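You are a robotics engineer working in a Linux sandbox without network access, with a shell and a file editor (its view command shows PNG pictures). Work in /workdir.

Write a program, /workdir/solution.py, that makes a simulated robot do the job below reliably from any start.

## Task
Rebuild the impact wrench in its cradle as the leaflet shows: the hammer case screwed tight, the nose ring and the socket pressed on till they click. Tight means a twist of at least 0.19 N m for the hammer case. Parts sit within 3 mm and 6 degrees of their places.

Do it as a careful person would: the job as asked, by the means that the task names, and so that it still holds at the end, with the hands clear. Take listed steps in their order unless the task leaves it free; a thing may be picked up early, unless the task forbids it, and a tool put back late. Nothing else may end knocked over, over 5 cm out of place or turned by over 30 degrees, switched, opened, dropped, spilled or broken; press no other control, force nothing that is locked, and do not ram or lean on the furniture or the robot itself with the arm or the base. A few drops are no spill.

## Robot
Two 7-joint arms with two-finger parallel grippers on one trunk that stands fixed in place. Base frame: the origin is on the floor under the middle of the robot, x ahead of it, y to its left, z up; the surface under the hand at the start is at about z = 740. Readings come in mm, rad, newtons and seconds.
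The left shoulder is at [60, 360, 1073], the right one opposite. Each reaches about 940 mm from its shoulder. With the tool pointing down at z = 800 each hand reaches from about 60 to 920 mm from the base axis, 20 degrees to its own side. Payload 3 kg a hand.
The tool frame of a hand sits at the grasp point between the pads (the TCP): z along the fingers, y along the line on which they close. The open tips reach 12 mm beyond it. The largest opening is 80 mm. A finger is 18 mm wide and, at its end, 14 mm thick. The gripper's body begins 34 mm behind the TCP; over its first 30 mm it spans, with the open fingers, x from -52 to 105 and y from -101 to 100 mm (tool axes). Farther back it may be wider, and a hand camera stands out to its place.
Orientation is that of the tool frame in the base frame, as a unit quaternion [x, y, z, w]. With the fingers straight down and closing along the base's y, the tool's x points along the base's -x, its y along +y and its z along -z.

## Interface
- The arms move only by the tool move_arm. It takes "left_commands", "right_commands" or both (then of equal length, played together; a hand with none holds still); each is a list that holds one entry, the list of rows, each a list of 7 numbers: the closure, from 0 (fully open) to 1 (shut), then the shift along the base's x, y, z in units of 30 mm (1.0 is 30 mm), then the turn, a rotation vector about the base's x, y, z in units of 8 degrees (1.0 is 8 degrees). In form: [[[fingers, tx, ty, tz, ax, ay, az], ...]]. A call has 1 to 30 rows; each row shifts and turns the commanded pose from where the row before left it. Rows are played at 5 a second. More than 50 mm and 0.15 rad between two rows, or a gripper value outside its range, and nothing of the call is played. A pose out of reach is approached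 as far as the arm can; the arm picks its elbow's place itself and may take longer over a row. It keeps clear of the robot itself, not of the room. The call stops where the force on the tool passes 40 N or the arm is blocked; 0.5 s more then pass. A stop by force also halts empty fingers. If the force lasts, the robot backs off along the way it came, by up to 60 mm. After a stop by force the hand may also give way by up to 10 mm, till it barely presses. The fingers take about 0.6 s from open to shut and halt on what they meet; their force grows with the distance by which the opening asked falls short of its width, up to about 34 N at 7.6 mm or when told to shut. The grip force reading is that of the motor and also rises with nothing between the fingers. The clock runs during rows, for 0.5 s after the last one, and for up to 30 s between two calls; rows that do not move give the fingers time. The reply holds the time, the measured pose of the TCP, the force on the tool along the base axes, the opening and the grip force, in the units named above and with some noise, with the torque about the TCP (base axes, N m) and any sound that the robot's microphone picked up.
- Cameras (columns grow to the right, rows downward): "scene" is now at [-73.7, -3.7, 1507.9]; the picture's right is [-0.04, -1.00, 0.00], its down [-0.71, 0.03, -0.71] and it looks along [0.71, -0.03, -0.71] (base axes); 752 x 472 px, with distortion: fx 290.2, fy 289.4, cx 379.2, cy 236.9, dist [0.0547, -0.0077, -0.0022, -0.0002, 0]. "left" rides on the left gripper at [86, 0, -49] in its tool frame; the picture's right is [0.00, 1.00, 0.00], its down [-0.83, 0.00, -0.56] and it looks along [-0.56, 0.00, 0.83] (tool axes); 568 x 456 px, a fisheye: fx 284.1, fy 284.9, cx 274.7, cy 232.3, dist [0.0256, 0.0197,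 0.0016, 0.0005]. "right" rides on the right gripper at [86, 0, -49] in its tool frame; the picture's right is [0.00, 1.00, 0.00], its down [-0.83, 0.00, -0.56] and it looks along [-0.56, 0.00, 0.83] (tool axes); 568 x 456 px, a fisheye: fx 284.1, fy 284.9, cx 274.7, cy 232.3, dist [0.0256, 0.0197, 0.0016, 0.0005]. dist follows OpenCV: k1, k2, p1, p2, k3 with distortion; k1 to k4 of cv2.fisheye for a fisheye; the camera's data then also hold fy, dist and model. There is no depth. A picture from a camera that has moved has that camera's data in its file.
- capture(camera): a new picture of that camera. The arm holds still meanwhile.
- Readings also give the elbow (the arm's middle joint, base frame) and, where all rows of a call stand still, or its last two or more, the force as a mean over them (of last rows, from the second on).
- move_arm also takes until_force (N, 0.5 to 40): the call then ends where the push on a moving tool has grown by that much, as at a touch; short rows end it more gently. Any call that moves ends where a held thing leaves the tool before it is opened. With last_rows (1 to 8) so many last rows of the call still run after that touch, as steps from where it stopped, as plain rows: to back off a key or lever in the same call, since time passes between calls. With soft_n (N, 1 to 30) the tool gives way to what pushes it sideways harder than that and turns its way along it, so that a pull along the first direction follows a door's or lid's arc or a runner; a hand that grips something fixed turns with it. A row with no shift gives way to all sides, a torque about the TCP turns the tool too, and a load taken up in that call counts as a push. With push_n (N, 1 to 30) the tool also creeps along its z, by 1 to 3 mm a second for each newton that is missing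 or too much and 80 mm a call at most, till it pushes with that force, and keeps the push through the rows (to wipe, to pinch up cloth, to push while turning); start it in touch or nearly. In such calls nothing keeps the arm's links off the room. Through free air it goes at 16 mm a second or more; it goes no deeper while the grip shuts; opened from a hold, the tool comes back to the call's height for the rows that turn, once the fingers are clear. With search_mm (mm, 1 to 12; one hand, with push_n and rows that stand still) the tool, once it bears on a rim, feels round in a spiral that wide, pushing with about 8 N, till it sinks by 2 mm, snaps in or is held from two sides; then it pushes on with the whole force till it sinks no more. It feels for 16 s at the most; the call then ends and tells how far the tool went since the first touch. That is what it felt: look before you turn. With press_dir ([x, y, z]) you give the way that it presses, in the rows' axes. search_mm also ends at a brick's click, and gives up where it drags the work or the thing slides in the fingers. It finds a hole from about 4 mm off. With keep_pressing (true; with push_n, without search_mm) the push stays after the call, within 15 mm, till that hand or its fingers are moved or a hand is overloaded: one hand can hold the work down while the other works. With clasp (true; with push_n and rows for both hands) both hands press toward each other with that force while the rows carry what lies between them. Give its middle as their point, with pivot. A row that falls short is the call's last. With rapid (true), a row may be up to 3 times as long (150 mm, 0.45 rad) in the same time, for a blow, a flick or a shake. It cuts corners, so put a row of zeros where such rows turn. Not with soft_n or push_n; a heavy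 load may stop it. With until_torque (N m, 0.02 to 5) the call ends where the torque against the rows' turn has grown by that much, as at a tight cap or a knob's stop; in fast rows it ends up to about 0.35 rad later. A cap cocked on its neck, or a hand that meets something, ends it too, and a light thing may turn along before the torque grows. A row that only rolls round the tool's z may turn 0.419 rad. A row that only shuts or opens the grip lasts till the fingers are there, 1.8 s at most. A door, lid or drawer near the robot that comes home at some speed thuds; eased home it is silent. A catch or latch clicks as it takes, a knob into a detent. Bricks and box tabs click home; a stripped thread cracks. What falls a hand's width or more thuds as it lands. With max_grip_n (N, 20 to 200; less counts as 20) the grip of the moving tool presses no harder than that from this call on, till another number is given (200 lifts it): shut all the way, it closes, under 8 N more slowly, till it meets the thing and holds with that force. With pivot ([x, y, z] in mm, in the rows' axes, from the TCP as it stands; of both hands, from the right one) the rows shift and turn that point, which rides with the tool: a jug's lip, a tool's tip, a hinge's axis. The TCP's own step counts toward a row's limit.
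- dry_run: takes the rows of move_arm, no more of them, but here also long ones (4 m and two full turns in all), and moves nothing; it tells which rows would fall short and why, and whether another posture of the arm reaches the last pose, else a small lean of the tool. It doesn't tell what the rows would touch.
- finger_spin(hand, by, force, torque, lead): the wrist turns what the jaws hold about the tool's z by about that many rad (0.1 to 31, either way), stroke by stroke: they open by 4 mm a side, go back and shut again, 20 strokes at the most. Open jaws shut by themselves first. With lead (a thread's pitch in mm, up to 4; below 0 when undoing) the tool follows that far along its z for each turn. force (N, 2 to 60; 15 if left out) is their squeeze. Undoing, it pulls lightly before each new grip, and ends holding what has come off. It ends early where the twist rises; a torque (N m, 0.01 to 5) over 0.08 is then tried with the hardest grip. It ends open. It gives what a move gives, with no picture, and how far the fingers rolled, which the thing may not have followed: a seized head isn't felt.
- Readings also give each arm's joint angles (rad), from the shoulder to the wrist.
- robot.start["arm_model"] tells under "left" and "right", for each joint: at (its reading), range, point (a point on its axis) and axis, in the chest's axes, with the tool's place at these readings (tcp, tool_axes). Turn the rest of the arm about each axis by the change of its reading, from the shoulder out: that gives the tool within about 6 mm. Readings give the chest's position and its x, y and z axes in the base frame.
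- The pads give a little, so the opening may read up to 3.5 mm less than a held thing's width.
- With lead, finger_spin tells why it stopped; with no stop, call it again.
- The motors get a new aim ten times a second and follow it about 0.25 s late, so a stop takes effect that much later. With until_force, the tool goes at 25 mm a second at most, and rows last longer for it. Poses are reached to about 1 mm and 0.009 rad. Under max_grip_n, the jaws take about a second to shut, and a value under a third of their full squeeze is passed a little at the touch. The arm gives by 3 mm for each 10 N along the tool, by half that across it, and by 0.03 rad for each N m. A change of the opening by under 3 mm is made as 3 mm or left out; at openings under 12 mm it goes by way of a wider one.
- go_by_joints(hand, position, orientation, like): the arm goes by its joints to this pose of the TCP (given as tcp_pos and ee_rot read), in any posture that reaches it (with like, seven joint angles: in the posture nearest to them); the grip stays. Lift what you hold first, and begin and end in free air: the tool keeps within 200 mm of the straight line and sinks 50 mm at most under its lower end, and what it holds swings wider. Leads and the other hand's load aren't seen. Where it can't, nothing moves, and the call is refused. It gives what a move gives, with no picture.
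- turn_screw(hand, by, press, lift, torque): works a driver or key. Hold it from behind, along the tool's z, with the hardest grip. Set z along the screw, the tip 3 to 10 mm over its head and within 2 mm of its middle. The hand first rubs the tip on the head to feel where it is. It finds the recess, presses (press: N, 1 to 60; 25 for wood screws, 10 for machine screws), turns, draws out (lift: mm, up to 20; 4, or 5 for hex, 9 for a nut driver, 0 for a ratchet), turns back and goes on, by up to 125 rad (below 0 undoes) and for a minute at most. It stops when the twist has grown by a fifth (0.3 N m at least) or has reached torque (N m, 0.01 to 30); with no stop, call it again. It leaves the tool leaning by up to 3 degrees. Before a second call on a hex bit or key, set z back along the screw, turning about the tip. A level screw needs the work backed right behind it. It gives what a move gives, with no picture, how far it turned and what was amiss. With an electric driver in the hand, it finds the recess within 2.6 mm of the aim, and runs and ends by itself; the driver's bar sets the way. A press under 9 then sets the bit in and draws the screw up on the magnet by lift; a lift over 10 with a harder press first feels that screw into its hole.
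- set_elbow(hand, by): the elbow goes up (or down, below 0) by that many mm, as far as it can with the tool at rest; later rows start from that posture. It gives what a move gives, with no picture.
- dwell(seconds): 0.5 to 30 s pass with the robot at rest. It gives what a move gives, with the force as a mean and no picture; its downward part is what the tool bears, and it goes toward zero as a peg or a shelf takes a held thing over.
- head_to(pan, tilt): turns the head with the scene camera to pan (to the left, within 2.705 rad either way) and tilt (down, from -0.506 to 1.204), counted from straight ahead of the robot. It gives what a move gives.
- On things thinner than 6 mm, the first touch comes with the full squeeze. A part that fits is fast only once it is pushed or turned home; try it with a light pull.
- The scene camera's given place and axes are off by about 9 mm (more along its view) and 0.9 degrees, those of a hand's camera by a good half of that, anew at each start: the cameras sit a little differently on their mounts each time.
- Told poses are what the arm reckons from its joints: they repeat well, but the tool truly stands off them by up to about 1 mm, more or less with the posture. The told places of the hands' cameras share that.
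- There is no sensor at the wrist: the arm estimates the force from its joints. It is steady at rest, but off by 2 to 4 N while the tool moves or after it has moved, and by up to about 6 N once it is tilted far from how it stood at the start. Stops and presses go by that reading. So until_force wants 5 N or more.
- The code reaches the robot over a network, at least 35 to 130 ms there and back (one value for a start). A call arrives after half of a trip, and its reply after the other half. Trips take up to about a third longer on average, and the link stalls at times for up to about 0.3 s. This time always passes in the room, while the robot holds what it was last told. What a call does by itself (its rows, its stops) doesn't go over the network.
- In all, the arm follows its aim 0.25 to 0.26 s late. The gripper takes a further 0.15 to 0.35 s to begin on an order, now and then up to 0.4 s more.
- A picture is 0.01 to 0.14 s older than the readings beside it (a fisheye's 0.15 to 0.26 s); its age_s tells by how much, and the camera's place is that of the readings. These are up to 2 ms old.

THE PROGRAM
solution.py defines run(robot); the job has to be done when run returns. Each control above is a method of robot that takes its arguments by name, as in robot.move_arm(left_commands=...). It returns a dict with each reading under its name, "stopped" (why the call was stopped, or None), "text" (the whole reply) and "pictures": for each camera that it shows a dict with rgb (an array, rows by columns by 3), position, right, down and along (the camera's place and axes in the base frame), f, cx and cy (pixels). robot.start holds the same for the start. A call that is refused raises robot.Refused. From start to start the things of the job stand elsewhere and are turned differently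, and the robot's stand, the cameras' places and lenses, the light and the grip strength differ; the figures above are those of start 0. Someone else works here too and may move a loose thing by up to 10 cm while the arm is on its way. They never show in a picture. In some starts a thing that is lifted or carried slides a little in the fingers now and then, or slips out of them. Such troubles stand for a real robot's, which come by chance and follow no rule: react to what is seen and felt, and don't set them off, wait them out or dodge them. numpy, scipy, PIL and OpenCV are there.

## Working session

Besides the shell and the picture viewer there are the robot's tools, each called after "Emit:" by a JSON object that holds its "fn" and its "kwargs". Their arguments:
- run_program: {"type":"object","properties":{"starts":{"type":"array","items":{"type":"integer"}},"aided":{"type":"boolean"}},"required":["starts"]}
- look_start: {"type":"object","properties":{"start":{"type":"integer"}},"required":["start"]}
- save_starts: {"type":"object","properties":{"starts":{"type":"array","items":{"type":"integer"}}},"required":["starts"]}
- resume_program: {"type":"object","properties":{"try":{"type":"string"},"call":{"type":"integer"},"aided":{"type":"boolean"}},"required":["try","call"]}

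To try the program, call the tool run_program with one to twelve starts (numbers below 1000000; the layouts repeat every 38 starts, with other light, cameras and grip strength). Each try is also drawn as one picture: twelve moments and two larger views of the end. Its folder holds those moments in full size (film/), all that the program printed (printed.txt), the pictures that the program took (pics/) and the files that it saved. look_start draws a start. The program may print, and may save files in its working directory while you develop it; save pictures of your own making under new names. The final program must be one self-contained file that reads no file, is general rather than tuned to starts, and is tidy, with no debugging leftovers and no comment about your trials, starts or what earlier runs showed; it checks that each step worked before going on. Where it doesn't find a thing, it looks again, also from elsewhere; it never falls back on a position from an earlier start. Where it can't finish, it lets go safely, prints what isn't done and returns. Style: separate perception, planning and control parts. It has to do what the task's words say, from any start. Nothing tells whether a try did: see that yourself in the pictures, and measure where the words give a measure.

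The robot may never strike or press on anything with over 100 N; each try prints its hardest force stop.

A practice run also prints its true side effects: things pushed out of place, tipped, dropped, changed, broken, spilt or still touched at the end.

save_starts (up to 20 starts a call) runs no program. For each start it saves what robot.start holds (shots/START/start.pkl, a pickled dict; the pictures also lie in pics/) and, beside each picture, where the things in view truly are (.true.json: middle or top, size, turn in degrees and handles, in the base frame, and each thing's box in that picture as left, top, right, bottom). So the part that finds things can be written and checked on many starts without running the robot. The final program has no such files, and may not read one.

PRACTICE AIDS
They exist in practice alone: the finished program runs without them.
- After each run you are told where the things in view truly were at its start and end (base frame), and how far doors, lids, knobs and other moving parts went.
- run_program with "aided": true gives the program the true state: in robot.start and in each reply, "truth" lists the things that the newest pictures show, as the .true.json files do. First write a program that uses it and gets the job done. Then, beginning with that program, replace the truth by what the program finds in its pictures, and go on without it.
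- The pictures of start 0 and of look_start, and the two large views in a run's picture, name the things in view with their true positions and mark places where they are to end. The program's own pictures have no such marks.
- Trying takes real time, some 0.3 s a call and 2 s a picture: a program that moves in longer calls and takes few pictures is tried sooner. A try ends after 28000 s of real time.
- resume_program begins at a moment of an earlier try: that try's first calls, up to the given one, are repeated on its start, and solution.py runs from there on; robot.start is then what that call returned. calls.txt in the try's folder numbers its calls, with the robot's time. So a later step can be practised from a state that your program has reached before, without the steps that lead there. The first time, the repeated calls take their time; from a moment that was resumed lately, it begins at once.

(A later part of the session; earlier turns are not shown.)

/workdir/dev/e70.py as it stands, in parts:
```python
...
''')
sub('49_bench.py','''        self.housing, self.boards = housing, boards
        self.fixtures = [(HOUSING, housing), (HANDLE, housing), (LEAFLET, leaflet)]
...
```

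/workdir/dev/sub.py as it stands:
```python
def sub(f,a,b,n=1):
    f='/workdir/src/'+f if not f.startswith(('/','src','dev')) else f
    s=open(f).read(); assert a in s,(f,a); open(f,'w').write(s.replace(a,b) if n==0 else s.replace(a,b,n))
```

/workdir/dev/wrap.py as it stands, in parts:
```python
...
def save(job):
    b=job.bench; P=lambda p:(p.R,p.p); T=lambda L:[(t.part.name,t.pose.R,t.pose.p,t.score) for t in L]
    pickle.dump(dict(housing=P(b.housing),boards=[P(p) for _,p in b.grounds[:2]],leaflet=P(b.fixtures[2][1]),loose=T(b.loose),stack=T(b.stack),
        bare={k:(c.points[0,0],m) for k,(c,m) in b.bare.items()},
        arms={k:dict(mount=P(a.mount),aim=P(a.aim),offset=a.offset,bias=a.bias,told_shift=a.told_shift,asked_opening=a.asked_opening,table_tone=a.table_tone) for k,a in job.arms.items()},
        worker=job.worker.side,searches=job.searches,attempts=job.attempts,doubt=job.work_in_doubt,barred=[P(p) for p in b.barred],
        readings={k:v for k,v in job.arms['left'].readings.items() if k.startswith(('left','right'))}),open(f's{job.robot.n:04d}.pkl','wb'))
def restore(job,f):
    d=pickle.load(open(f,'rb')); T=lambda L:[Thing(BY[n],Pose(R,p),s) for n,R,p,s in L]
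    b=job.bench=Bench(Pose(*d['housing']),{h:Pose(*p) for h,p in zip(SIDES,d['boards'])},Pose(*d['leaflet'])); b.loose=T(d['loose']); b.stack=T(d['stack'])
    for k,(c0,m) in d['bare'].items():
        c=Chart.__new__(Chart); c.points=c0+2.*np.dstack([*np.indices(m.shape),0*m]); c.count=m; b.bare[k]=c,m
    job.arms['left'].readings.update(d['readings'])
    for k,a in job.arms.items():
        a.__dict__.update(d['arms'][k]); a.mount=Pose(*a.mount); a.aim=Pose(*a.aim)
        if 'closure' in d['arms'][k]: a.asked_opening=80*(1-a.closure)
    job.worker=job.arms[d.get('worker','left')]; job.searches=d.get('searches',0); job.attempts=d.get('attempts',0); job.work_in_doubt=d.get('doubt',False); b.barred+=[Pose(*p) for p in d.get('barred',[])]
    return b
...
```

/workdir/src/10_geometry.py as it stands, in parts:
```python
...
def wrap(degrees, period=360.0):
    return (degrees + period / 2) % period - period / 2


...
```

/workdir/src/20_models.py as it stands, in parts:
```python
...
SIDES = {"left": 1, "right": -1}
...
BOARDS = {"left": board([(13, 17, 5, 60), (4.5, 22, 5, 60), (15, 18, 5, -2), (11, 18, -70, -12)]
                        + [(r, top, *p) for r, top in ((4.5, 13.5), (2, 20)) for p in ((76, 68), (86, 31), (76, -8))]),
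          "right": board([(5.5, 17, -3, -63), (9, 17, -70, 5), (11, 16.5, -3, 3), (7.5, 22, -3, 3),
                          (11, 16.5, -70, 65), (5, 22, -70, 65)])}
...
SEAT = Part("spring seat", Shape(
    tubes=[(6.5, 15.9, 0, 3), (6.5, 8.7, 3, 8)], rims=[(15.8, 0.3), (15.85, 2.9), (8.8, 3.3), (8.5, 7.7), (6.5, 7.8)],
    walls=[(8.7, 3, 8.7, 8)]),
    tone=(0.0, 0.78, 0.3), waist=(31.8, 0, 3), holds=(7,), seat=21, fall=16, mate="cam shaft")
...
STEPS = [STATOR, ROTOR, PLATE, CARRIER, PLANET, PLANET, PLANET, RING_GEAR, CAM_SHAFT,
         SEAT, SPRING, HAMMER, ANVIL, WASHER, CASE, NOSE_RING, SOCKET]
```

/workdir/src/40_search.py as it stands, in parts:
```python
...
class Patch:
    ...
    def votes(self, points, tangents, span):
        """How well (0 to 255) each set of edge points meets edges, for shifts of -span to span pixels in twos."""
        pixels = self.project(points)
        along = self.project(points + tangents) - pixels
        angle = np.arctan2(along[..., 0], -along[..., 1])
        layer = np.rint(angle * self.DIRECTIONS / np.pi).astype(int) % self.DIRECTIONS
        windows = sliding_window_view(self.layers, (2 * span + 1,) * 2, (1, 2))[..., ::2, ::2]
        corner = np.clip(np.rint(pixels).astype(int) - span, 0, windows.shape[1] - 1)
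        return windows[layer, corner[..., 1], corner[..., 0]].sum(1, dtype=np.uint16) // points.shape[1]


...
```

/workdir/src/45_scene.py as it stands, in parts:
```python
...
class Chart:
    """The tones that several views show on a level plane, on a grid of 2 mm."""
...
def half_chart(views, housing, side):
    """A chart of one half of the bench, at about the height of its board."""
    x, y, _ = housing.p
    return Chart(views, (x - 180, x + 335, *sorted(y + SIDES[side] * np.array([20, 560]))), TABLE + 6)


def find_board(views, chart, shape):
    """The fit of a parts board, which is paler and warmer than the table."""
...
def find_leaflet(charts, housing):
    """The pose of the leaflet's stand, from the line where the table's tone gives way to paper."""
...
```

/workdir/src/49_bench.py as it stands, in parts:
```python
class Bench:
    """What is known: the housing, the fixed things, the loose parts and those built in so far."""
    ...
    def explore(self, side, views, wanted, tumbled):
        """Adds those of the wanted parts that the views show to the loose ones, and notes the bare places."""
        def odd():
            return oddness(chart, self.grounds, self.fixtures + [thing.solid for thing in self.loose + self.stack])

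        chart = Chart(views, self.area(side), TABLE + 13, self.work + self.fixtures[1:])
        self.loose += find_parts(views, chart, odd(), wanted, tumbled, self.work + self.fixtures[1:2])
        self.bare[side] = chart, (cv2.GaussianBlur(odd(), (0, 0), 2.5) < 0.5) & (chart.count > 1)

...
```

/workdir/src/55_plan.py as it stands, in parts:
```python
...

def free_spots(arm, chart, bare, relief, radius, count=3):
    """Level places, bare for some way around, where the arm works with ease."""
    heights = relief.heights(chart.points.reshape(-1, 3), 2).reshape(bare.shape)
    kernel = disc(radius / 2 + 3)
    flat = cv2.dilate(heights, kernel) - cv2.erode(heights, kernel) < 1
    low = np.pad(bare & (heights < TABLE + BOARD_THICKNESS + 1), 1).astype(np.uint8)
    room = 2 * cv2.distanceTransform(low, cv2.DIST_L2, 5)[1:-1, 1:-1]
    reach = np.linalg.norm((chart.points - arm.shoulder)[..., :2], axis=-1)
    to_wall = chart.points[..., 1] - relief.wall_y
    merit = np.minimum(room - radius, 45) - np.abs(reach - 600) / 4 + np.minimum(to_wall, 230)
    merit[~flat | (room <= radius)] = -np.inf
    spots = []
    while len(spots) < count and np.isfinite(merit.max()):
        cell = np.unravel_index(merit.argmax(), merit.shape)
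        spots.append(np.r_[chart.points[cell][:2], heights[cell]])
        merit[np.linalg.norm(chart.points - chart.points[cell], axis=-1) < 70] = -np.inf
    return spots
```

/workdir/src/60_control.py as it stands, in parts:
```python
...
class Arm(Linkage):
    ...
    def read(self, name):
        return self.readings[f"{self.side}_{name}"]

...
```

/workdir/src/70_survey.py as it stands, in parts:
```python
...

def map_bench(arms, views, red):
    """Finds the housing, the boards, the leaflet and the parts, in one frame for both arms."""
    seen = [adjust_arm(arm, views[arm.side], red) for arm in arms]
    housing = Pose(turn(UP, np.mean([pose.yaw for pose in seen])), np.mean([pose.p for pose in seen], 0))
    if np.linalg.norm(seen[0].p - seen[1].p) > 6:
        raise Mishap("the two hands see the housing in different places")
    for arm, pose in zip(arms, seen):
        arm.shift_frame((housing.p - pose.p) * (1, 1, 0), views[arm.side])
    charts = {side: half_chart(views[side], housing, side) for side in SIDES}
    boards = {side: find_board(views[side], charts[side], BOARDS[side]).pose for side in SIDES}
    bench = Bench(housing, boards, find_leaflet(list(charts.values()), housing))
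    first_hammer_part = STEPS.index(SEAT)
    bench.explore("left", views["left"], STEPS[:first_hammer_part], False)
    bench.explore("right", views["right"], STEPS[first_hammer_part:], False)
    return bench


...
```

```bash
cd /workdir; cat src/30_view.py | sed -n 1,150p; cat dev/t53.py
```

```text
# ======================================================================
# Perception: pictures and edge fitting
# ======================================================================

class View:
    """One picture of a hand's fisheye camera, with where the camera and the tool stood."""

    def __init__(self, picture, opening, mount):
        self.rgb = picture["rgb"]
        self.focal = np.array([picture["f"], picture["fy"]])
        self.centre = np.array([picture["cx"], picture["cy"]])
        self.dist = np.array(picture["dist"], float)
        axes = np.array([picture["right"], picture["down"], picture["along"]]).T
        told = Pose(Rotation.from_matrix(axes).as_matrix(), picture["position"])
        self.tool = told @ NOMINAL_MOUNT.inv()
        self.opening, self.table_tone, self.misfit = opening, np.zeros(3), np.zeros(3)
        self.remount(mount)

    def remount(self, mount):
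        self.camera = self.tool @ mount
        self.eye = self.camera.p

    def shift(self, by):
        self.tool, self.camera, self.eye = self.tool.shifted(by), self.camera.shifted(by), self.eye + by

    def _stretch(self, angle):
        a2, k = angle * angle, self.dist
        return 1 + a2 * (k[0] + a2 * (k[1] + a2 * (k[2] + a2 * k[3])))

    def project(self, points):
        q = self.camera.local(points)
        r = np.hypot(q[..., 0], q[..., 1]) + 1e-9
        angle = np.arctan2(r, q[..., 2])
        return q[..., :2] * (angle * self._stretch(angle) / r)[..., None] * self.focal + self.centre

    def rays(self, pixels):
        """Unit directions in the camera's own axes."""
        m = (np.asarray(pixels, float) - self.centre) / self.focal
        r = np.linalg.norm(m, axis=-1) + 1e-12
        angle = r
        for _ in range(8):
            angle = r / self._stretch(angle)
        return np.concatenate([m * (np.sin(angle) / r)[..., None], np.cos(angle)[..., None]], -1)

    def framed(self, pixels, margin=6):
        """Which pixels lie in the picture, clear of its dark corners and of the gripper's body?"""
        height, width = self.rgb.shape[:2]
        u, v = pixels[..., 0], pixels[..., 1]
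        body = height - 45 - 35 * ((u - self.centre[0]) / (width / 2)) ** 2
        return ((u > margin) & (u < width - margin) & (v > margin) & (v < body)
                & (np.linalg.norm(pixels - self.centre, axis=-1) < 305))

    def shows(self, points):
        """Which points are in the picture and not behind the fingers?"""
        covered = fingers(self.opening).hides(self.tool.local(points), self.tool.local(self.eye), 1.0)
        return self.framed(self.project(points)) & ~covered

    @cached_property
    def smooth(self):
        return cv2.GaussianBlur(self.rgb.astype(np.float32), (0, 0), 0.6)

    def edge_offsets(self, pixels, normals, reach):
        """Along each normal, the way (pixels) to the likeliest edge and how clear it is (0 to 1)."""
        steps = np.arange(-np.ceil(reach) - 1, np.ceil(reach) + 1.1, 0.5)
        across = pixels[:, None] + steps[:, None] * normals[:, None]
        along = (normals[:, ::-1] * [1, -1])[:, None]
        profile = sum(sample(self.smooth, across + k * along, cv2.INTER_CUBIC) for k in (-1.3, 0, 1.3)) / 3
        slope = np.linalg.norm(profile[:, 2:] - profile[:, :-2], axis=-1) / np.sqrt(3)
        left, mid, right = slope[:, :-2], slope[:, 1:-1], slope[:, 2:]
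        contrast = mid / (profile[:, 2:-2].mean(-1) + 25)
        clear = contrast ** 2 / (contrast ** 2 + 0.06 ** 2)
        rank = ((mid >= left) & (mid > right)) * clear * contrast ** 0.3 * np.exp(-(steps[2:-2] / reach) ** 2)
        at = np.arange(len(pixels)), rank.argmax(1)
        bend = np.minimum(left[at] + right[at] - 2 * mid[at], -1e-6)
        shift = np.clip((left[at] - right[at]) / (2 * bend), -0.5, 0.5)
        return steps[2:-2][at[1]] + 0.5 * shift, clear[at] * (rank[at] > 0)


def sample(image, pixels, how=cv2.INTER_LINEAR):
    """The image's values at a 2-D array of pixel places."""
    pixels = np.asarray(pixels, np.float32)
    return cv2.remap(image, pixels[..., 0], pixels[..., 1], how, borderMode=cv2.BORDER_REPLICATE)


def disc(radius):
    """A round kernel."""
    a = np.arange(-int(radius), int(radius) + 1)
    return (np.hypot(a, a[:, None]) <= radius + 0.3).astype(np.uint8)


def screened(view, points, screens, grow=0.5):
    """Which points are hidden by one of the screens, solids given as (shape, pose)?"""
    hidden = np.zeros(len(points), bool)
    for shape, pose in screens:
        if shape is not PALM or np.linalg.norm(pose.p - view.tool.p) > 10:
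            hidden |= shape.hides(pose.local(points), pose.local(view.eye), grow)
    return hidden


def visible_edges(view, shape, pose, step, screens=()):
    """Points, pixels and picture normals of the shape's edges that the view shows."""
    points, tangents = shape.outline(pose.local(view.eye), step)
    points, tangents = pose(points), tangents @ pose.R.T
    keep = view.shows(points) & (np.abs(np.sum(tangents * unit(points - view.eye), 1)) < 0.96)
    keep &= ~screened(view, points, screens)
    points, tangents = points[keep], tangents[keep]
    pixels = view.project(points)
    along = unit(view.project(points + 0.1 * tangents) - pixels)
    return points, pixels, along[:, ::-1] * [1, -1]


def pixel_rates(view, points, pixels, normals):
    """How far each edge moves along its normal (pixels) for 1 mm along the base's axes."""
    moved = view.project(points + 0.1 * np.eye(3)[:, None])
    return np.sum((moved - pixels) * normals, -1).T / 0.1


@dataclass
class Fit:
    """A pose found in pictures; score is the share of the shape's edges that were seen there."""
    pose: Pose
    score: float


def fit_pose(views, shape, start, shift=(9, 9, 9), twist=(30, 30, 30), axes=np.eye(3), screens=(),
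             reaches=(5, 4, 3, 2, 1.5, 1.5), step=1.5, expected=None):
    """Moves the shape from start until its edges lie on the pictures' edges.

    shift (mm) and twist (degrees) tell how far, along axes, it may be from the expected pose.
    """
    expected = expected or start
    middle = shape.middle
    frame = np.kron(np.eye(2), axes.T)
    prior = frame.T @ np.diag(1 / np.r_[shift, np.radians(twist)] ** 2) @ frame
    pose, score = start, 0.0
    for reach in reaches:
        about, rows, gaps, clear = pose(middle), [], [], []
        for view in views:
            points, pixels, normals = visible_edges(view, shape, pose, step, screens)
            if len(points):
                gap, strength = view.edge_offsets(pixels, normals, reach)
                rates = pixel_rates(view, points, pixels, normals)
                rows.append(np.c_[rates, np.cross(points - about, rates)])
                gaps.append(gap)
                clear.append(strength)
        if not rows:
            return Fit(pose, 0.0)
        rows, gaps, clear = np.vstack(rows), np.concatenate(gaps), np.concatenate(clear)
        off = np.r_[about - expected(middle), Rotation.from_matrix(pose.R @ expected.R.T).as_rotvec()]
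        move = np.zeros(6)
# initial survey, compare with what the run found
from st import *
import re
from multiprocessing import Pool
def one(run):
    fs=sorted(glob.glob(run+'/s0*.pkl'))
    if not fs or not os.path.exists(run+'/views.pkl'): return ''
    n=int(fs[0][-8:-4]); b,d=state(run[14:],n); old=list(b.loose); b.loose=[]
    V={k:[unpack(v) for v in W] for k,W in pickle.load(open(run+'/views.pkl','rb')).items()}
    t=time.time(); k=STEPS.index(SEAT)
    b.explore('left',V['left'],STEPS[:k],False); b.explore('right',V['right'],STEPS[k:],False)
    out=f'{run[14:]} {time.time()-t:.0f}s n={len(b.loose)}'
    D=lambda t:f'{t.part.name} {t.middle.round()} t{t.pose.tilt:.0f} s{t.score:.2f}'
    for t in b.loose:
        if not any(o.part is t.part and np.linalg.norm(o.middle-t.middle)<3 for o in old): out+='\n   new '+D(t)
    for t in old:
        if not any(o.part is t.part and np.linalg.norm(o.middle-t.middle)<3 for o in b.loose): out+='\n   old '+D(t)
    return out
runs=sorted(r for p in sys.argv[1:] for r in glob.glob(f'/workdir/runs/{p}*'))
with Pool(4) as p:
    for o in p.imap(one,runs): o and print(o,flush=True)
```

```bash
cd /workdir/dev; sed -n '/^class Chart/,/^def find_parts/p' ../src/45_scene.py | head -150; sed -n '/^def find_parts/,$p' ../src/45_scene.py
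```

```text
class Chart:
    """The tones that several views show on a level plane, on a grid of 2 mm."""

    def __init__(self, views, box, height, screens=()):
        x, y = np.meshgrid(np.arange(box[0], box[1], 2.0), np.arange(box[2], box[3], 2.0), indexing="ij")
        self.points = np.dstack([x, y, np.full(x.shape, height)])
        layers = []
        for view in views:
            layer = tones(sample(view.smooth, view.project(self.points))) - view.table_tone
            seen = np.linalg.norm(self.points - view.eye, axis=-1) < 400
            seen[seen] = view.shows(self.points[seen])
            seen[seen] = ~screened(view, self.points[seen], screens, 4)
            layer[~seen] = np.nan
            layers.append(layer)
        self.layers = np.array(layers)
        self.count = np.isfinite(self.layers[..., 0]).sum(0)
        self.tone = self.median(self.layers)

    def median(self, layers):
        """The median over the views that show a cell, 0 where none does."""
        index = (np.maximum(self.count - 1, 0) // 2).reshape(1, *self.count.shape, *[1] * (layers.ndim - 3))
        return np.nan_to_num(np.take_along_axis(np.sort(layers, 0), index, 0)[0])

    def at(self, image, points):
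        """The values of a map on this grid at some points, 0 beyond its border."""
        return sample(np.pad(image.astype(np.float32), 1), (points[..., 1::-1] - self.points[0, 0, 1::-1]) / 2 + 1)

    def under(self, shape, pose, margin):
        """The cells that a solid covers."""
        cells = np.rint((pose(shape.fine_skin)[:, :2] - self.points[0, 0, :2]) / 2).astype(int)
        cells = cells[((cells >= 0) & (cells < self.count.shape)).all(1)]
        cover = np.zeros(self.count.shape, np.uint8)
        cover[cells[:, 0], cells[:, 1]] = 1
        return cv2.dilate(cover, disc(margin / 2)) > 0

    def table_tone(self):
        """The commonest tone, which is the table's."""
        seen = self.tone[self.count > 1]
        return np.median(seen[seen[:, 0] < np.percentile(seen[:, 0], 75)], 0)


TONE_SPREAD = np.array([0.3, 0.13, 0.06])


def half_chart(views, housing, side):
    """A chart of one half of the bench, at about the height of its board."""
    x, y, _ = housing.p
    return Chart(views, (x - 180, x + 335, *sorted(y + SIDES[side] * np.array([20, 560]))), TABLE + 6)


def find_board(views, chart, shape):
    """The fit of a parts board, which is paler and warmer than the table."""
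    pale = (chart.tone[..., 0] > 0.22) & (chart.tone[..., 1] > 0.08)
    cover = cv2.blur(pale.astype(np.float32), (105, 125), borderType=cv2.BORDER_CONSTANT)
    middle = chart.points[np.unravel_index(cover.argmax(), cover.shape)]
    starts = [Pose(turn(UP, yaw), (*middle[:2], TABLE)) for yaw in (-10, -5, 0, 5, 10)]
    return max((fit_pose(views, shape, start, (20, 20, 0.1), (0.01, 0.01, 5), reaches=(12, 9, 6, 3, 1.5), step=8)
                for start in starts), key=lambda fit: fit.score)


def find_leaflet(charts, housing):
    """The pose of the leaflet's stand, from the line where the table's tone gives way to paper."""
    def foot(x, yaw):
        line = np.array([x, housing.p[1], TABLE]) + np.arange(-400, 400, 4)[:, None] * level(yaw + 90)
        beside = line + np.array([3, 6, 9, -3, -6, -9])[:, None, None] * level(yaw)
        steps = sum(chart.at(paper, beside) for chart, paper in zip(charts, papers))
        contrast = np.convolve(np.sum(steps[:3] - steps[3:], 0) - 1, np.ones(LEAFLET_WIDTH // 4), "same")
        return Fit(Pose(turn(UP, yaw) @ turn((0, 1, 0), -LEAFLET_SLOPE), line[50 + contrast[50:-50].argmax()]),
                   contrast[50:-50].max())

    papers = [(chart.tone[..., 0] > 0.25) & (chart.tone[..., 1] < 0.08) for chart in charts]
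    feet = [foot(housing.p[0] + x, yaw) for x, yaw in product(range(200, 340, 3), range(-24, 25, 2))]
    return max(feet, key=lambda fit: fit.score).pose


def oddness(chart, grounds, solids):
    """For each cell, how unlike the bare table, board or cradle it looks; 0 under the known solids."""
    covered = np.any([chart.under(*solid, 7) for solid in solids], 0)
    off = np.linalg.norm(chart.layers / TONE_SPREAD, axis=-1)
    for ground in grounds:
        on = chart.under(*ground, 0)
        if np.sum(on & ~covered & (chart.count > 1)) > 200:
            tone = np.median(chart.tone[on & ~covered & (chart.count > 1)], 0)
            own, on = np.linalg.norm((chart.layers - tone) / TONE_SPREAD, axis=-1), on.astype(np.uint8)
            off = np.where(cv2.erode(on, disc(2)), own, np.where(cv2.dilate(on, disc(2)), np.minimum(off, own), off))
    glitter = chart.median(np.abs(chart.layers[..., 0] - chart.tone[..., 0])) / 0.2
    return (np.clip(chart.median(off) + glitter - 1.0, 0, 2.5) * (chart.count > 1) * ~covered).astype(np.float32)


def find_parts(views, chart, odd, wanted, tumbled, wrench):
def find_parts(views, chart, odd, wanted, tumbled, wrench):
    """The wanted parts at the odd places of the chart. Shiny ones may not show their own colours there."""
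    def coloured(part):
        return np.minimum(odd, 1) * (part.tone_gap(chart.tone, (0.6, 0.35, 0.14)) < 1.6)

    def stark(_):
        return np.clip(odd - 1.2, 0, 1)

    def doubtful():
        return Counter(wanted) - Counter(thing.part for thing in choose_things(guesses, wanted) if thing.score > 0.42)

    guesses = []
    for likeness in (coloured, stark):
        weights, left = {part: likeness(part) for part in doubtful()}, odd.copy()
        for thing in choose_things(guesses, wanted):
            left[chart.under(*thing.solid, 8) & (thing.score > 0.42)] = 0
        for _ in range(45):
            blurred = cv2.GaussianBlur(left, (0, 0), 2.5)
            if blurred.max() < 0.3 or not doubtful():
                break
            spot, here = chart.points[np.unravel_index(blurred.argmax(), blurred.shape)], []
            for part, weight in weights.items():
                around = gather(chart.points, weight * (left > 0), spot, part.shape.radius)
                here += [] if around is None else guess_part(views, part, around, tumbled, wrench)
            guesses += here
            left[np.linalg.norm(chart.points - spot, axis=-1) < 14] = 0
            best = max(here, key=lambda thing: thing.score, default=None)
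            if best and best.score > 0.38:
                left[chart.under(*best.solid, 8 + 0.2 * best.part.shape.height)] = 0
    return choose_things(guesses, wanted)


def guess_part(views, part, around, tumbled, wrench):
    """A list of the best fit, if there is one, of a part that lies around a point beside the wrench (solids)."""
    near, lows = best_views(views, around, 0.5 * part.shape.radius), TABLE + np.arange(0, 19, 1.5)
    fits = match_part(near, part, around, lows, tumbled, wrench) if len(near) > 1 else []
    things = [Thing(part, fit.pose, fit.score * apart(part, fit.pose, wrench)) for fit in fits]
    return [thing for thing in sorted(things, key=lambda thing: thing.score)[-1:]
            if np.linalg.norm((thing.middle - wrench[0][1].p)[:2]) > 35]


def gather(points, weights, spot, radius):
    """The middle of the weights near the spot, or None if they are too few for a thing of this size."""
    for size in (1.7, 1.25, 1.1):
        near = weights * (np.linalg.norm(points - spot, axis=-1) < size * radius)
        if 4 * near.sum() < 0.2 * radius ** 2:
            return None
        spot = np.tensordot(near, points, 2) / near.sum()
    return spot


def choose_things(guesses, wanted):
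    """The best guesses that do not overlap, no more of a kind than are wanted."""
    chosen = []
    for guess in sorted(guesses, key=lambda thing: -thing.score):
        room = wanted.count(guess.part) - sum(thing.part is guess.part for thing in chosen)
        if guess.score > 0.28 and room > 0 and not any(guess.overlaps(thing) for thing in chosen):
            chosen.append(guess)
    return chosen
```

```bash
cd /workdir/dev; cat > e72.py <<'E'
from sub import sub
sub('40_search.py','''        return windows[layer, corner[..., 1], corner[..., 0]].sum(1, dtype=np.uint16) // points.shape[1]
''','''        sums = [windows[layer[lot], corner[lot, :, 1], corner[lot, :, 0]].sum(1, dtype=np.uint16)
                for lot in (slice(first, first + 64) for first in range(0, len(points), 64))]
        return np.concatenate(sums) // points.shape[1]
''')
sub('70_survey.py','''def map_bench(arms, views, red):
''','''def furnished_bench(views, housing):
    """The bench with its boards and its leaflet."""
    charts = {side: half_chart(views[side], housing, side) for side in SIDES}
    boards = {side: find_board(views[side], charts[side], BOARDS[side]).pose for side in SIDES}
    return Bench(housing, boards, find_leaflet(list(charts.values()), housing))


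def map_bench(arms, views, red):
''')
sub('70_survey.py','''    charts = {side: half_chart(views[side], housing, side) for side in SIDES}
    boards = {side: find_board(views[side], charts[side], BOARDS[side]).pose for side in SIDES}
    bench = Bench(housing, boards, find_leaflet(list(charts.values()), housing))
    first_hammer_part = STEPS.index(SEAT)
''','''    bench, first_hammer_part = furnished_bench(views, housing), STEPS.index(SEAT)
''')
sub('49_bench.py','''self.bare[side] = chart, (''','''self.bare[side] = chart.points, (''')
import re
s=open('../src/55_plan.py').read()
a=s.index('def free_spots'); s=s[:a]+s[a:].replace('chart.points','grid').replace('arm, chart, bare','arm, grid, bare').replace('Level places, bare for some way around,','Level places on a grid, bare for some way around,')
open('../src/55_plan.py','w').write(s)
sub('/workdir/dev/wrap.py','(c.points[0,0],m)','(c[0,0],m)')
sub('/workdir/dev/wrap.py',"c=Chart.__new__(Chart); c.points=c0+2.*np.dstack([*np.indices(m.shape),0*m]); c.count=m; b.bare[k]=c,m","b.bare[k]=c0+2.*np.dstack([*np.indices(m.shape),0*m]),m")
sub('/workdir/dev/st.py',"c=Chart.__new__(Chart); c.points=c0+2.*np.dstack([*np.indices(m.shape),0*m]); c.count=m; b.bare[k]=c,m","b.bare[k]=c0+2.*np.dstack([*np.indices(m.shape),0*m]),m")
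sub('/workdir/dev/t65.py',"""C={s:half_chart(V[s],b.housing,s) for s in SIDES}; rss('charts')
for s in SIDES: find_board(V[s],C[s],BOARDS[s]); rss('board')
find_leaflet(list(C.values()),b.housing); rss('leaf')""","furnished_bench(V,b.housing); rss('furn'); C=0; t=time.time()")
E
python3 e72.py; cd ..; dev/cfg.sh | grep -v attr; cd dev; echo "print(time.time()-t,len(b.loose))" >> t65.py; python3 t65.py | tail -5; grep -n "bare" ../src/*.py
```

```text
{"until":99}
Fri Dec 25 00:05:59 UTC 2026
furn now 221 shared 59 peak 268 traced [79, 151]
ex now 240 shared 60 peak 291 traced [86, 173]
ex now 246 shared 60 peak 303 traced [90, 177]
end now 246 shared 60 peak 303 traced [16, 90]
38.530659437179565 17
../src/45_scene.py:138:    """For each cell, how unlike the bare table, board or cradle it looks; 0 under the known solids."""
../src/49_bench.py:8:        self.bare = {}
../src/49_bench.py:96:        """Adds those of the wanted parts that the views show to the loose ones, and notes the bare places."""
../src/49_bench.py:102:        self.bare[side] = chart.points, (cv2.GaussianBlur(odd(), (0, 0), 2.5) < 0.5) & (chart.count > 1)
../src/49_bench.py:125:            for spot in free_spots(arm, *self.bare[arm.side], relief, radius):
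../src/55_plan.py:281:def free_spots(arm, grid, bare, relief, radius, count=3):
../src/55_plan.py:282:    """Level places on a grid, bare for some way around, where the arm works with ease."""
../src/55_plan.py:283:    heights = relief.heights(grid.reshape(-1, 3), 2).reshape(bare.shape)
../src/55_plan.py:286:    low = np.pad(bare & (heights < TABLE + BOARD_THICKNESS + 1), 1).astype(np.uint8)
```

Emit:
{"fn": "run_program", "kwargs": {"starts": [80,81,82,83,84,85,86,87,88,89]}}

```text
start 80: the program ran to its end; ended at 1002 s after 398 calls; force stops 0; side effects: none; picture: runs/045_start80/film.png
truly, at the start (base frame, mm): copper wound stator middle [589.0, 349.0, 765.0], turned -90.0 degrees; magnet rotor middle [841.0, 195.0, 772.0], turned -3.0 degrees; bearing plate middle [713.0, 223.0, 755.0], turned -77.0 degrees; planet carrier middle [711.0, 147.0, 754.0], turned 39.0 degrees; brass planet gear middle [775.0, 335.0, 758.0], turned -90.0 degrees; brass planet gear middle [785.0, 295.0, 758.0], turned -90.0 degrees; brass planet gear middle [775.0, 257.0, 758.0], turned -90.0 degrees; ring gear middle [600.0, 198.0, 756.0], turned -59.0 degrees; cam shaft middle [676.0, 287.0, 774.0], turned -171.0 degrees; brass spring seat middle [655.0, -179.0, 761.0], turned -89.0 degrees; blue spring middle [573.0, -159.0, 754.0], turned -86.0 degrees; impact hammer middle [632.0, -309.0, 764.0], turned -75.0 degrees; winged anvil middle [722.0, -178.0, 770.0], turned -89.0 degrees; white thrust washer middle [723.0, -240.0, 758.0], turned -89.0 degrees; hammer case middle [825.0, -172.0, 778.0], turned -56.0 degrees; rubber nose ring middle [802.0, -286.0, 754.0], turned -89.0 degrees
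truly, at the end (base frame, mm): hammer case middle [666.0, 0.0, 852.0], turned -170.0 degrees; rubber nose ring middle [666.0, 0.0, 894.0], turned -90.0 degrees; black nut socket middle [666.0, 0.0, 920.0], turned -93.0 degrees; hammer parts board middle [726.0, -243.0, 751.0], turned -89.0 degrees; motor parts board middle [700.0, 265.0, 751.0], turned -90.0 degrees; stripped wrench body middle [734.0, 1.0, 805.0], turned -90.0 degrees; service cradle middle [740.0, 0.0, 767.0], turned -90.0 degrees; wrench leaflet middle [1023.0, 110.0, 873.0], turned -95.0 degrees
The wrench is rebuilt.

start 81: the program ran to its end; ended at 1102 s after 444 calls; force stops 0; side effects: none; picture: runs/045_start81/film.png
truly, at the start (base frame, mm): copper wound stator middle [793.0, 158.0, 764.0], turned -169.0 degrees; magnet rotor middle [614.0, 307.0, 781.0], turned -105.0 degrees; bearing plate middle [718.0, 152.0, 752.0], turned 14.0 degrees; planet carrier middle [633.0, 384.0, 754.0], turned 56.0 degrees; brass planet gear middle [780.0, 339.0, 758.0], turned -87.0 degrees; brass planet gear middle [792.0, 299.0, 758.0], turned -87.0 degrees; brass planet gear middle [784.0, 261.0, 758.0], turned -87.0 degrees; ring gear middle [580.0, 198.0, 754.0], turned -127.0 degrees; cam shaft middle [851.0, 316.0, 769.0], turned 71.0 degrees; brass spring seat middle [625.0, -195.0, 761.0], turned -89.0 degrees; blue spring middle [543.0, -212.0, 754.0], turned -85.0 degrees; impact hammer middle [544.0, -406.0, 755.0], turned 103.0 degrees; winged anvil middle [653.0, -128.0, 749.0], turned 69.0 degrees; white thrust washer middle [693.0, -256.0, 758.0], turned -89.0 degrees; hammer case middle [786.0, -170.0, 778.0], turned 50.0 degrees; rubber nose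 ring middle [772.0, -302.0, 754.0], turned -89.0 degrees
truly, at the end (base frame, mm): hammer case middle [666.0, 0.0, 852.0], turned -99.0 degrees; rubber nose ring middle [666.0, 0.0, 894.0], turned -91.0 degrees; black nut socket middle [665.0, 0.0, 920.0], turned 174.0 degrees; hammer parts board middle [696.0, -259.0, 751.0], turned -89.0 degrees; motor parts board middle [708.0, 265.0, 751.0], turned -87.0 degrees; stripped wrench body middle [734.0, 0.0, 805.0], turned -90.0 degrees; service cradle middle [740.0, 0.0, 767.0], turned -90.0 degrees; wrench leaflet middle [1022.0, 54.0, 873.0], turned -93.0 degrees
The wrench is rebuilt.

start 82: the program ran to its end; ended at 934 s after 369 calls; force stops 0; side effects: none; picture: runs/045_start82/film.png
truly, at the start (base frame, mm): copper wound stator middle [588.0, 327.0, 765.0], turned -91.0 degrees; magnet rotor middle [761.0, 203.0, 781.0], turned -137.0 degrees; bearing plate middle [580.0, 144.0, 751.0], turned -122.0 degrees; planet carrier middle [632.0, 221.0, 758.0], turned 56.0 degrees; brass planet gear middle [764.0, 328.0, 758.0], turned -92.0 degrees; brass planet gear middle [773.0, 287.0, 758.0], turned -92.0 degrees; brass planet gear middle [762.0, 250.0, 758.0], turned -92.0 degrees; ring gear middle [827.0, 221.0, 752.0], turned -150.0 degrees; cam shaft middle [822.0, 378.0, 769.0], turned -90.0 degrees; brass spring seat middle [630.0, -200.0, 761.0], turned -90.0 degrees; blue spring middle [565.0, -142.0, 751.0], turned 2.0 degrees; impact hammer middle [559.0, -324.0, 760.0], turned -122.0 degrees; winged anvil middle [663.0, -138.0, 766.0], turned -170.0 degrees; white thrust washer middle [697.0, -262.0, 758.0], turned -90.0 degrees; hammer case middle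 [833.0, -220.0, 777.0], turned -4.0 degrees; rubber nose ring middle [775.0, -310.0, 754.0], turned -90.0 degrees
truly, at the end (base frame, mm): hammer case middle [666.0, 0.0, 852.0], turned -120.0 degrees; rubber nose ring middle [666.0, 0.0, 894.0], turned -109.0 degrees; black nut socket middle [666.0, 1.0, 920.0], turned 176.0 degrees; motor parts board middle [687.0, 260.0, 751.0], turned -92.0 degrees; hammer parts board middle [700.0, -265.0, 751.0], turned -90.0 degrees; stripped wrench body middle [734.0, 1.0, 805.0], turned -90.0 degrees; service cradle middle [740.0, 0.0, 767.0], turned -90.0 degrees; wrench leaflet middle [1039.0, -29.0, 873.0], turned -99.0 degrees
The wrench is rebuilt.

start 83: the program ran to its end; ended at 983 s after 395 calls; force stops 0; side effects: none; picture: runs/045_start83/film.png
truly, at the start (base frame, mm): copper wound stator middle [575.0, 361.0, 762.0], turned -125.0 degrees; magnet rotor middle [626.0, 112.0, 752.0], turned -5.0 degrees; bearing plate middle [606.0, 217.0, 755.0], turned -60.0 degrees; planet carrier middle [674.0, 205.0, 758.0], turned -10.0 degrees; brass planet gear middle [780.0, 328.0, 758.0], turned -92.0 degrees; brass planet gear middle [789.0, 288.0, 758.0], turned -92.0 degrees; brass planet gear middle [778.0, 250.0, 758.0], turned -92.0 degrees; ring gear middle [841.0, 255.0, 752.0], turned -75.0 degrees; cam shaft middle [786.0, 165.0, 774.0], turned -105.0 degrees; brass spring seat middle [630.0, -200.0, 761.0], turned -90.0 degrees; blue spring middle [760.0, -148.0, 755.0], turned -124.0 degrees; impact hammer middle [527.0, -333.0, 755.0], turned 101.0 degrees; winged anvil middle [693.0, -150.0, 768.0], turned 171.0 degrees; white thrust washer middle [697.0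, -262.0, 758.0], turned -90.0 degrees; hammer case middle [893.0, -118.0, 769.0], turned -148.0 degrees; rubber nose ring middle [775.0, -310.0, 754.0], turned -90.0 degrees
truly, at the end (base frame, mm): hammer case middle [666.0, 0.0, 852.0], turned -39.0 degrees; rubber nose ring middle [666.0, 0.0, 894.0], turned -96.0 degrees; black nut socket middle [666.0, 0.0, 920.0], turned 180.0 degrees; motor parts board middle [703.0, 261.0, 751.0], turned -92.0 degrees; hammer parts board middle [700.0, -265.0, 751.0], turned -90.0 degrees; stripped wrench body middle [734.0, 0.0, 805.0], turned -90.0 degrees; service cradle middle [740.0, 0.0, 767.0], turned -90.0 degrees; wrench leaflet middle [1031.0, -65.0, 873.0], turned -97.0 degrees
The wrench is rebuilt.

start 84: the program ran to its end; ended at 912 s after 364 calls; force stops 0; side effects: none; picture: runs/045_start84/film.png
truly, at the start (base frame, mm): copper wound stator middle [553.0, 319.0, 760.0], turned 93.0 degrees; magnet rotor middle [745.0, 424.0, 753.0], turned -2.0 degrees; bearing plate middle [627.0, 148.0, 752.0], turned -66.0 degrees; planet carrier middle [820.0, 365.0, 758.0], turned -153.0 degrees; brass planet gear middle [775.0, 335.0, 758.0], turned -90.0 degrees; brass planet gear middle [785.0, 295.0, 758.0], turned -90.0 degrees; brass planet gear middle [775.0, 257.0, 758.0], turned -90.0 degrees; ring gear middle [699.0, 209.0, 756.0], turned -100.0 degrees; cam shaft middle [647.0, 327.0, 774.0], turned -177.0 degrees; brass spring seat middle [630.0, -200.0, 761.0], turned -90.0 degrees; blue spring middle [555.0, -198.0, 751.0], turned 162.0 degrees; impact hammer middle [616.0, -429.0, 755.0], turned 65.0 degrees; winged anvil middle [844.0, -349.0, 761.0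], turned 150.0 degrees; white thrust washer middle [697.0, -262.0, 758.0], turned -90.0 degrees; hammer case middle [788.0, -251.0, 778.0], turned 2.0 degrees; rubber nose ring middle [569.0, -288.0, 753.0], turned -170.0 degrees
truly, at the end (base frame, mm): hammer case middle [665.0, -1.0, 852.0], turned -84.0 degrees; rubber nose ring middle [665.0, -1.0, 894.0], turned -135.0 degrees; black nut socket middle [665.0, 0.0, 920.0], turned -97.0 degrees; motor parts board middle [700.0, 265.0, 751.0], turned -90.0 degrees; hammer parts board middle [700.0, -265.0, 751.0], turned -90.0 degrees; stripped wrench body middle [734.0, 0.0, 805.0], turned -90.0 degrees; service cradle middle [740.0, 0.0, 767.0], turned -90.0 degrees; wrench leaflet middle [1039.0, 48.0, 873.0], turned -75.0 degrees
The wrench is rebuilt.

start 85: the program ran to its end; ended at 978 s after 391 calls; force stops 0; side effects: none; picture: runs/045_start85/film.png
truly, at the start (base frame, mm): copper wound stator middle [593.0, 254.0, 765.0], turned -72.0 degrees; magnet rotor middle [602.0, 171.0, 781.0], turned 102.0 degrees; bearing plate middle [748.0, 94.0, 755.0], turned -126.0 degrees; planet carrier middle [680.0, 286.0, 754.0], turned 47.0 degrees; brass planet gear middle [775.0, 235.0, 758.0], turned -90.0 degrees; brass planet gear middle [785.0, 195.0, 758.0], turned -90.0 degrees; brass planet gear middle [775.0, 157.0, 758.0], turned -90.0 degrees; ring gear middle [835.0, 100.0, 753.0], turned -45.0 degrees; cam shaft middle [646.0, 80.0, 774.0], turned -15.0 degrees; brass spring seat middle [630.0, -300.0, 761.0], turned -90.0 degrees; blue spring middle [768.0, -348.0, 760.0], turned 166.0 degrees; impact hammer middle [578.0, -439.0, 764.0], turned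 -94.0 degrees; winged anvil middle [694.0, -260.0, 771.0], turned -13.0 degrees; white thrust washer middle [697.0, -362.0, 758.0], turned -90.0 degrees; hammer case middle [749.0, -235.0, 774.0], turned 142.0 degrees; rubber nose ring middle [775.0, -410.0, 754.0], turned -90.0 degrees
truly, at the end (base frame, mm): hammer case middle [666.0, -100.0, 852.0], turned 137.0 degrees; rubber nose ring middle [666.0, -100.0, 894.0], turned -74.0 degrees; black nut socket middle [666.0, -100.0, 920.0], turned -85.0 degrees; hammer parts board middle [700.0, -365.0, 751.0], turned -90.0 degrees; motor parts board middle [700.0, 165.0, 751.0], turned -90.0 degrees; stripped wrench body middle [734.0, -99.0, 805.0], turned -90.0 degrees; service cradle middle [740.0, -100.0, 767.0], turned -90.0 degrees; wrench leaflet middle [1020.0, -107.0, 873.0], turned -93.0 degrees
The wrench is rebuilt.

start 86: the program ran to its end; ended at 987 s after 379 calls; force stops 0; side effects: none; picture: runs/045_start86/film.png
truly, at the start (base frame, mm): copper wound stator middle [669.0, 358.0, 765.0], turned -41.0 degrees; magnet rotor middle [593.0, 277.0, 781.0], turned 35.0 degrees; bearing plate middle [699.0, 167.0, 755.0], turned 47.0 degrees; planet carrier middle [624.0, 186.0, 758.0], turned -6.0 degrees; brass planet gear middle [775.0, 335.0, 758.0], turned -90.0 degrees; brass planet gear middle [785.0, 295.0, 758.0], turned -90.0 degrees; brass planet gear middle [775.0, 257.0, 758.0], turned -90.0 degrees; ring gear middle [832.0, 360.0, 752.0], turned 80.0 degrees; cam shaft middle [554.0, 355.0, 769.0], turned -130.0 degrees; brass spring seat middle [630.0, -200.0, 761.0], turned -90.0 degrees; blue spring middle [671.0, -147.0, 755.0], turned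 78.0 degrees; impact hammer middle [636.0, -343.0, 764.0], turned 11.0 degrees; winged anvil middle [727.0, -201.0, 770.0], turned -5.0 degrees; white thrust washer middle [697.0, -262.0, 758.0], turned -90.0 degrees; hammer case middle [814.0, -186.0, 778.0], turned -99.0 degrees; rubber nose ring middle [775.0, -310.0, 754.0], turned -90.0 degrees
truly, at the end (base frame, mm): hammer case middle [666.0, 0.0, 852.0], turned -112.0 degrees; rubber nose ring middle [666.0, 0.0, 894.0], turned -94.0 degrees; black nut socket middle [666.0, 0.0, 920.0], turned 94.0 degrees; hammer parts board middle [700.0, -264.0, 751.0], turned -90.0 degrees; motor parts board middle [700.0, 265.0, 751.0], turned -90.0 degrees; stripped wrench body middle [734.0, 1.0, 805.0], turned -90.0 degrees; service cradle middle [740.0, 0.0, 767.0], turned -90.0 degrees; wrench leaflet middle [1020.0, 118.0, 873.0], turned -85.0 degrees
The wrench is rebuilt.

start 87: the program ran to its end; ended at 1504 s after 616 calls; force stops 0; side effects: iw case on the floor; picture: runs/045_start87/film.png
truly, at the start (base frame, mm): copper wound stator middle [846.0, 338.0, 760.0], turned -100.0 degrees; magnet rotor middle [646.0, 169.0, 781.0], turned -1.0 degrees; bearing plate middle [601.0, 338.0, 755.0], turned -60.0 degrees; planet carrier middle [565.0, 178.0, 755.0], turned -111.0 degrees; brass planet gear middle [775.0, 335.0, 758.0], turned -90.0 degrees; brass planet gear middle [785.0, 295.0, 758.0], turned -90.0 degrees; brass planet gear middle [775.0, 257.0, 758.0], turned -90.0 degrees; ring gear middle [762.0, 150.0, 753.0], turned 78.0 degrees; cam shaft middle [709.0, 391.0, 769.0], turned -15.0 degrees; brass spring seat middle [658.0, -189.0, 761.0],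 turned -99.0 degrees; blue spring middle [834.0, -384.0, 756.0], turned 45.0 degrees; impact hammer middle [585.0, -362.0, 760.0], turned 132.0 degrees; winged anvil middle [610.0, -147.0, 770.0], turned -20.0 degrees; white thrust washer middle [715.0, -260.0, 758.0], turned -99.0 degrees; hammer case middle [827.0, -180.0, 778.0], turned -108.0 degrees; rubber nose ring middle [555.0, -294.0, 745.0], turned -88.0 degrees
truly, at the end (base frame, mm): bearing plate middle [665.0, 0.0, 811.0], turned -45.0 degrees; ring gear middle [665.0, 0.0, 823.0], turned 127.0 degrees; cam shaft middle [664.0, 0.0, 856.0], turned 30.0 degrees; brass spring seat middle [664.0, 0.0, 840.0], turned -116.0 degrees; blue spring middle [665.0, -1.0, 850.0], turned 85.0 degrees; impact hammer middle [665.0, 0.0, 864.0], turned 91.0 degrees; winged anvil middle [665.0, 0.0, 894.0], turned -92.0 degrees; white thrust washer middle [665.0, 0.0, 881.0], turned -98.0 degrees; hammer case middle [497.0, -366.0, 29.0], turned -17.0 degrees; rubber nose ring middle [555.0, -294.0, 745.0], turned -88.0 degrees; black nut socket middle [720.0, -394.0, 754.0], turned 8.0 degrees; motor parts board middle [700.0, 265.0, 751.0], turned -90.0 degrees; hammer parts board middle [718.0, -264.0, 751.0], turned -99.0 degrees; stripped wrench body middle [733.0, 0.0, 805.0], turned -90.0 degrees; service cradle middle [740.0, 0.0, 767.0], turned -90.0 degrees; wrench leaflet middle [1039.0, 30.0, 873.0], turned -90.0 degrees
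Stopping: the hammer case is not to be found. Not built in: hammer case, nose ring, socket.

start 88: the program ran to its end; ended at 970 s after 373 calls; force stops 0; side effects: none; picture: runs/045_start88/film.png
truly, at the start (base frame, mm): copper wound stator middle [797.0, 327.0, 756.0], turned 111.0 degrees; magnet rotor middle [590.0, 224.0, 781.0], turned -112.0 degrees; bearing plate middle [701.0, 60.0, 755.0], turned -137.0 degrees; planet carrier middle [598.0, 60.0, 758.0], turned 133.0 degrees; brass planet gear middle [788.0, 223.0, 758.0], turned -92.0 degrees; brass planet gear middle [796.0, 183.0, 758.0], turned -92.0 degrees; brass planet gear middle [785.0, 145.0, 758.0], turned -92.0 degrees; ring gear middle [841.0, 74.0, 753.0], turned -117.0 degrees; cam shaft middle [676.0, 113.0, 774.0], turned 16.0 degrees; brass spring seat middle [630.0, -300.0, 761.0], turned -90.0 degrees; blue spring middle [729.0, -314.0, 760.0], turned -84.0 degrees; impact hammer middle [525.0, -435.0, 755.0], turned -172.0 degrees; winged anvil middle [556.0, -243.0, 761.0], turned 83.0 degrees; white thrust washer middle [697.0, -362.0, 758.0], turned -90.0 degrees; hammer case middle [893.0, -232.0, 769.0], turned 57.0 degrees; rubber nose ring middle [775.0, -410.0, 754.0], turned -90.0 degrees
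truly, at the end (base frame, mm): hammer case middle [665.0, -100.0, 852.0], turned 99.0 degrees; rubber nose ring middle [665.0, -100.0, 894.0], turned -77.0 degrees; black nut socket middle [666.0, -100.0, 920.0], turned -93.0 degrees; motor parts board middle [710.0, 155.0, 751.0], turned -92.0 degrees; hammer parts board middle [700.0, -365.0, 751.0], turned -90.0 degrees; stripped wrench body middle [734.0, -100.0, 805.0], turned -90.0 degrees; service cradle middle [740.0, -100.0, 767.0], turned -90.0 degrees; wrench leaflet middle [1035.0, -138.0, 873.0], turned -95.0 degrees
The wrench is rebuilt.

start 89: the program ran to its end; ended at 1108 s after 449 calls; force stops 0; side effects: none; picture: runs/045_start89/film.png
truly, at the start (base frame, mm): copper wound stator middle [831.0, 272.0, 761.0], turned -34.0 degrees; magnet rotor middle [838.0, 141.0, 772.0], turned -159.0 degrees; bearing plate middle [624.0, 66.0, 755.0], turned 25.0 degrees; planet carrier middle [695.0, 256.0, 758.0], turned 6.0 degrees; brass planet gear middle [775.0, 235.0, 758.0], turned -90.0 degrees; brass planet gear middle [785.0, 195.0, 758.0], turned -90.0 degrees; brass planet gear middle [775.0, 157.0, 758.0], turned -90.0 degrees; ring gear middle [728.0, 42.0, 752.0], turned 119.0 degrees; cam shaft middle [706.0, 116.0, 774.0], turned 113.0 degrees; brass spring seat middle [630.0, -300.0, 761.0], turned -90.0 degrees; blue spring middle [844.0, -304.0, 751.0], turned -102.0 degrees; impact hammer middle [567.0, -440.0, 762.0], turned -121.0 degrees; winged anvil middle [560.0, -354.0, 767.0], turned 70.0 degrees; white thrust washer middle [697.0, -362.0, 758.0], turned -90.0 degrees; hammer case middle [759.0, -292.0, 778.0], turned -176.0 degrees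; rubber nose ring middle [799.0, -402.0, 754.0], turned 153.0 degrees
truly, at the end (base frame, mm): hammer case middle [665.0, -100.0, 852.0], turned -126.0 degrees; rubber nose ring middle [665.0, -100.0, 894.0], turned 163.0 degrees; black nut socket middle [665.0, -100.0, 920.0], turned -93.0 degrees; motor parts board middle [700.0, 165.0, 751.0], turned -90.0 degrees; hammer parts board middle [700.0, -365.0, 751.0], turned -90.0 degrees; stripped wrench body middle [733.0, -100.0, 805.0], turned -90.0 degrees; service cradle middle [740.0, -100.0, 767.0], turned -90.0 degrees; wrench leaflet middle [1032.0, -195.0, 873.0], turned -90.0 degrees
The wrench is rebuilt.
```

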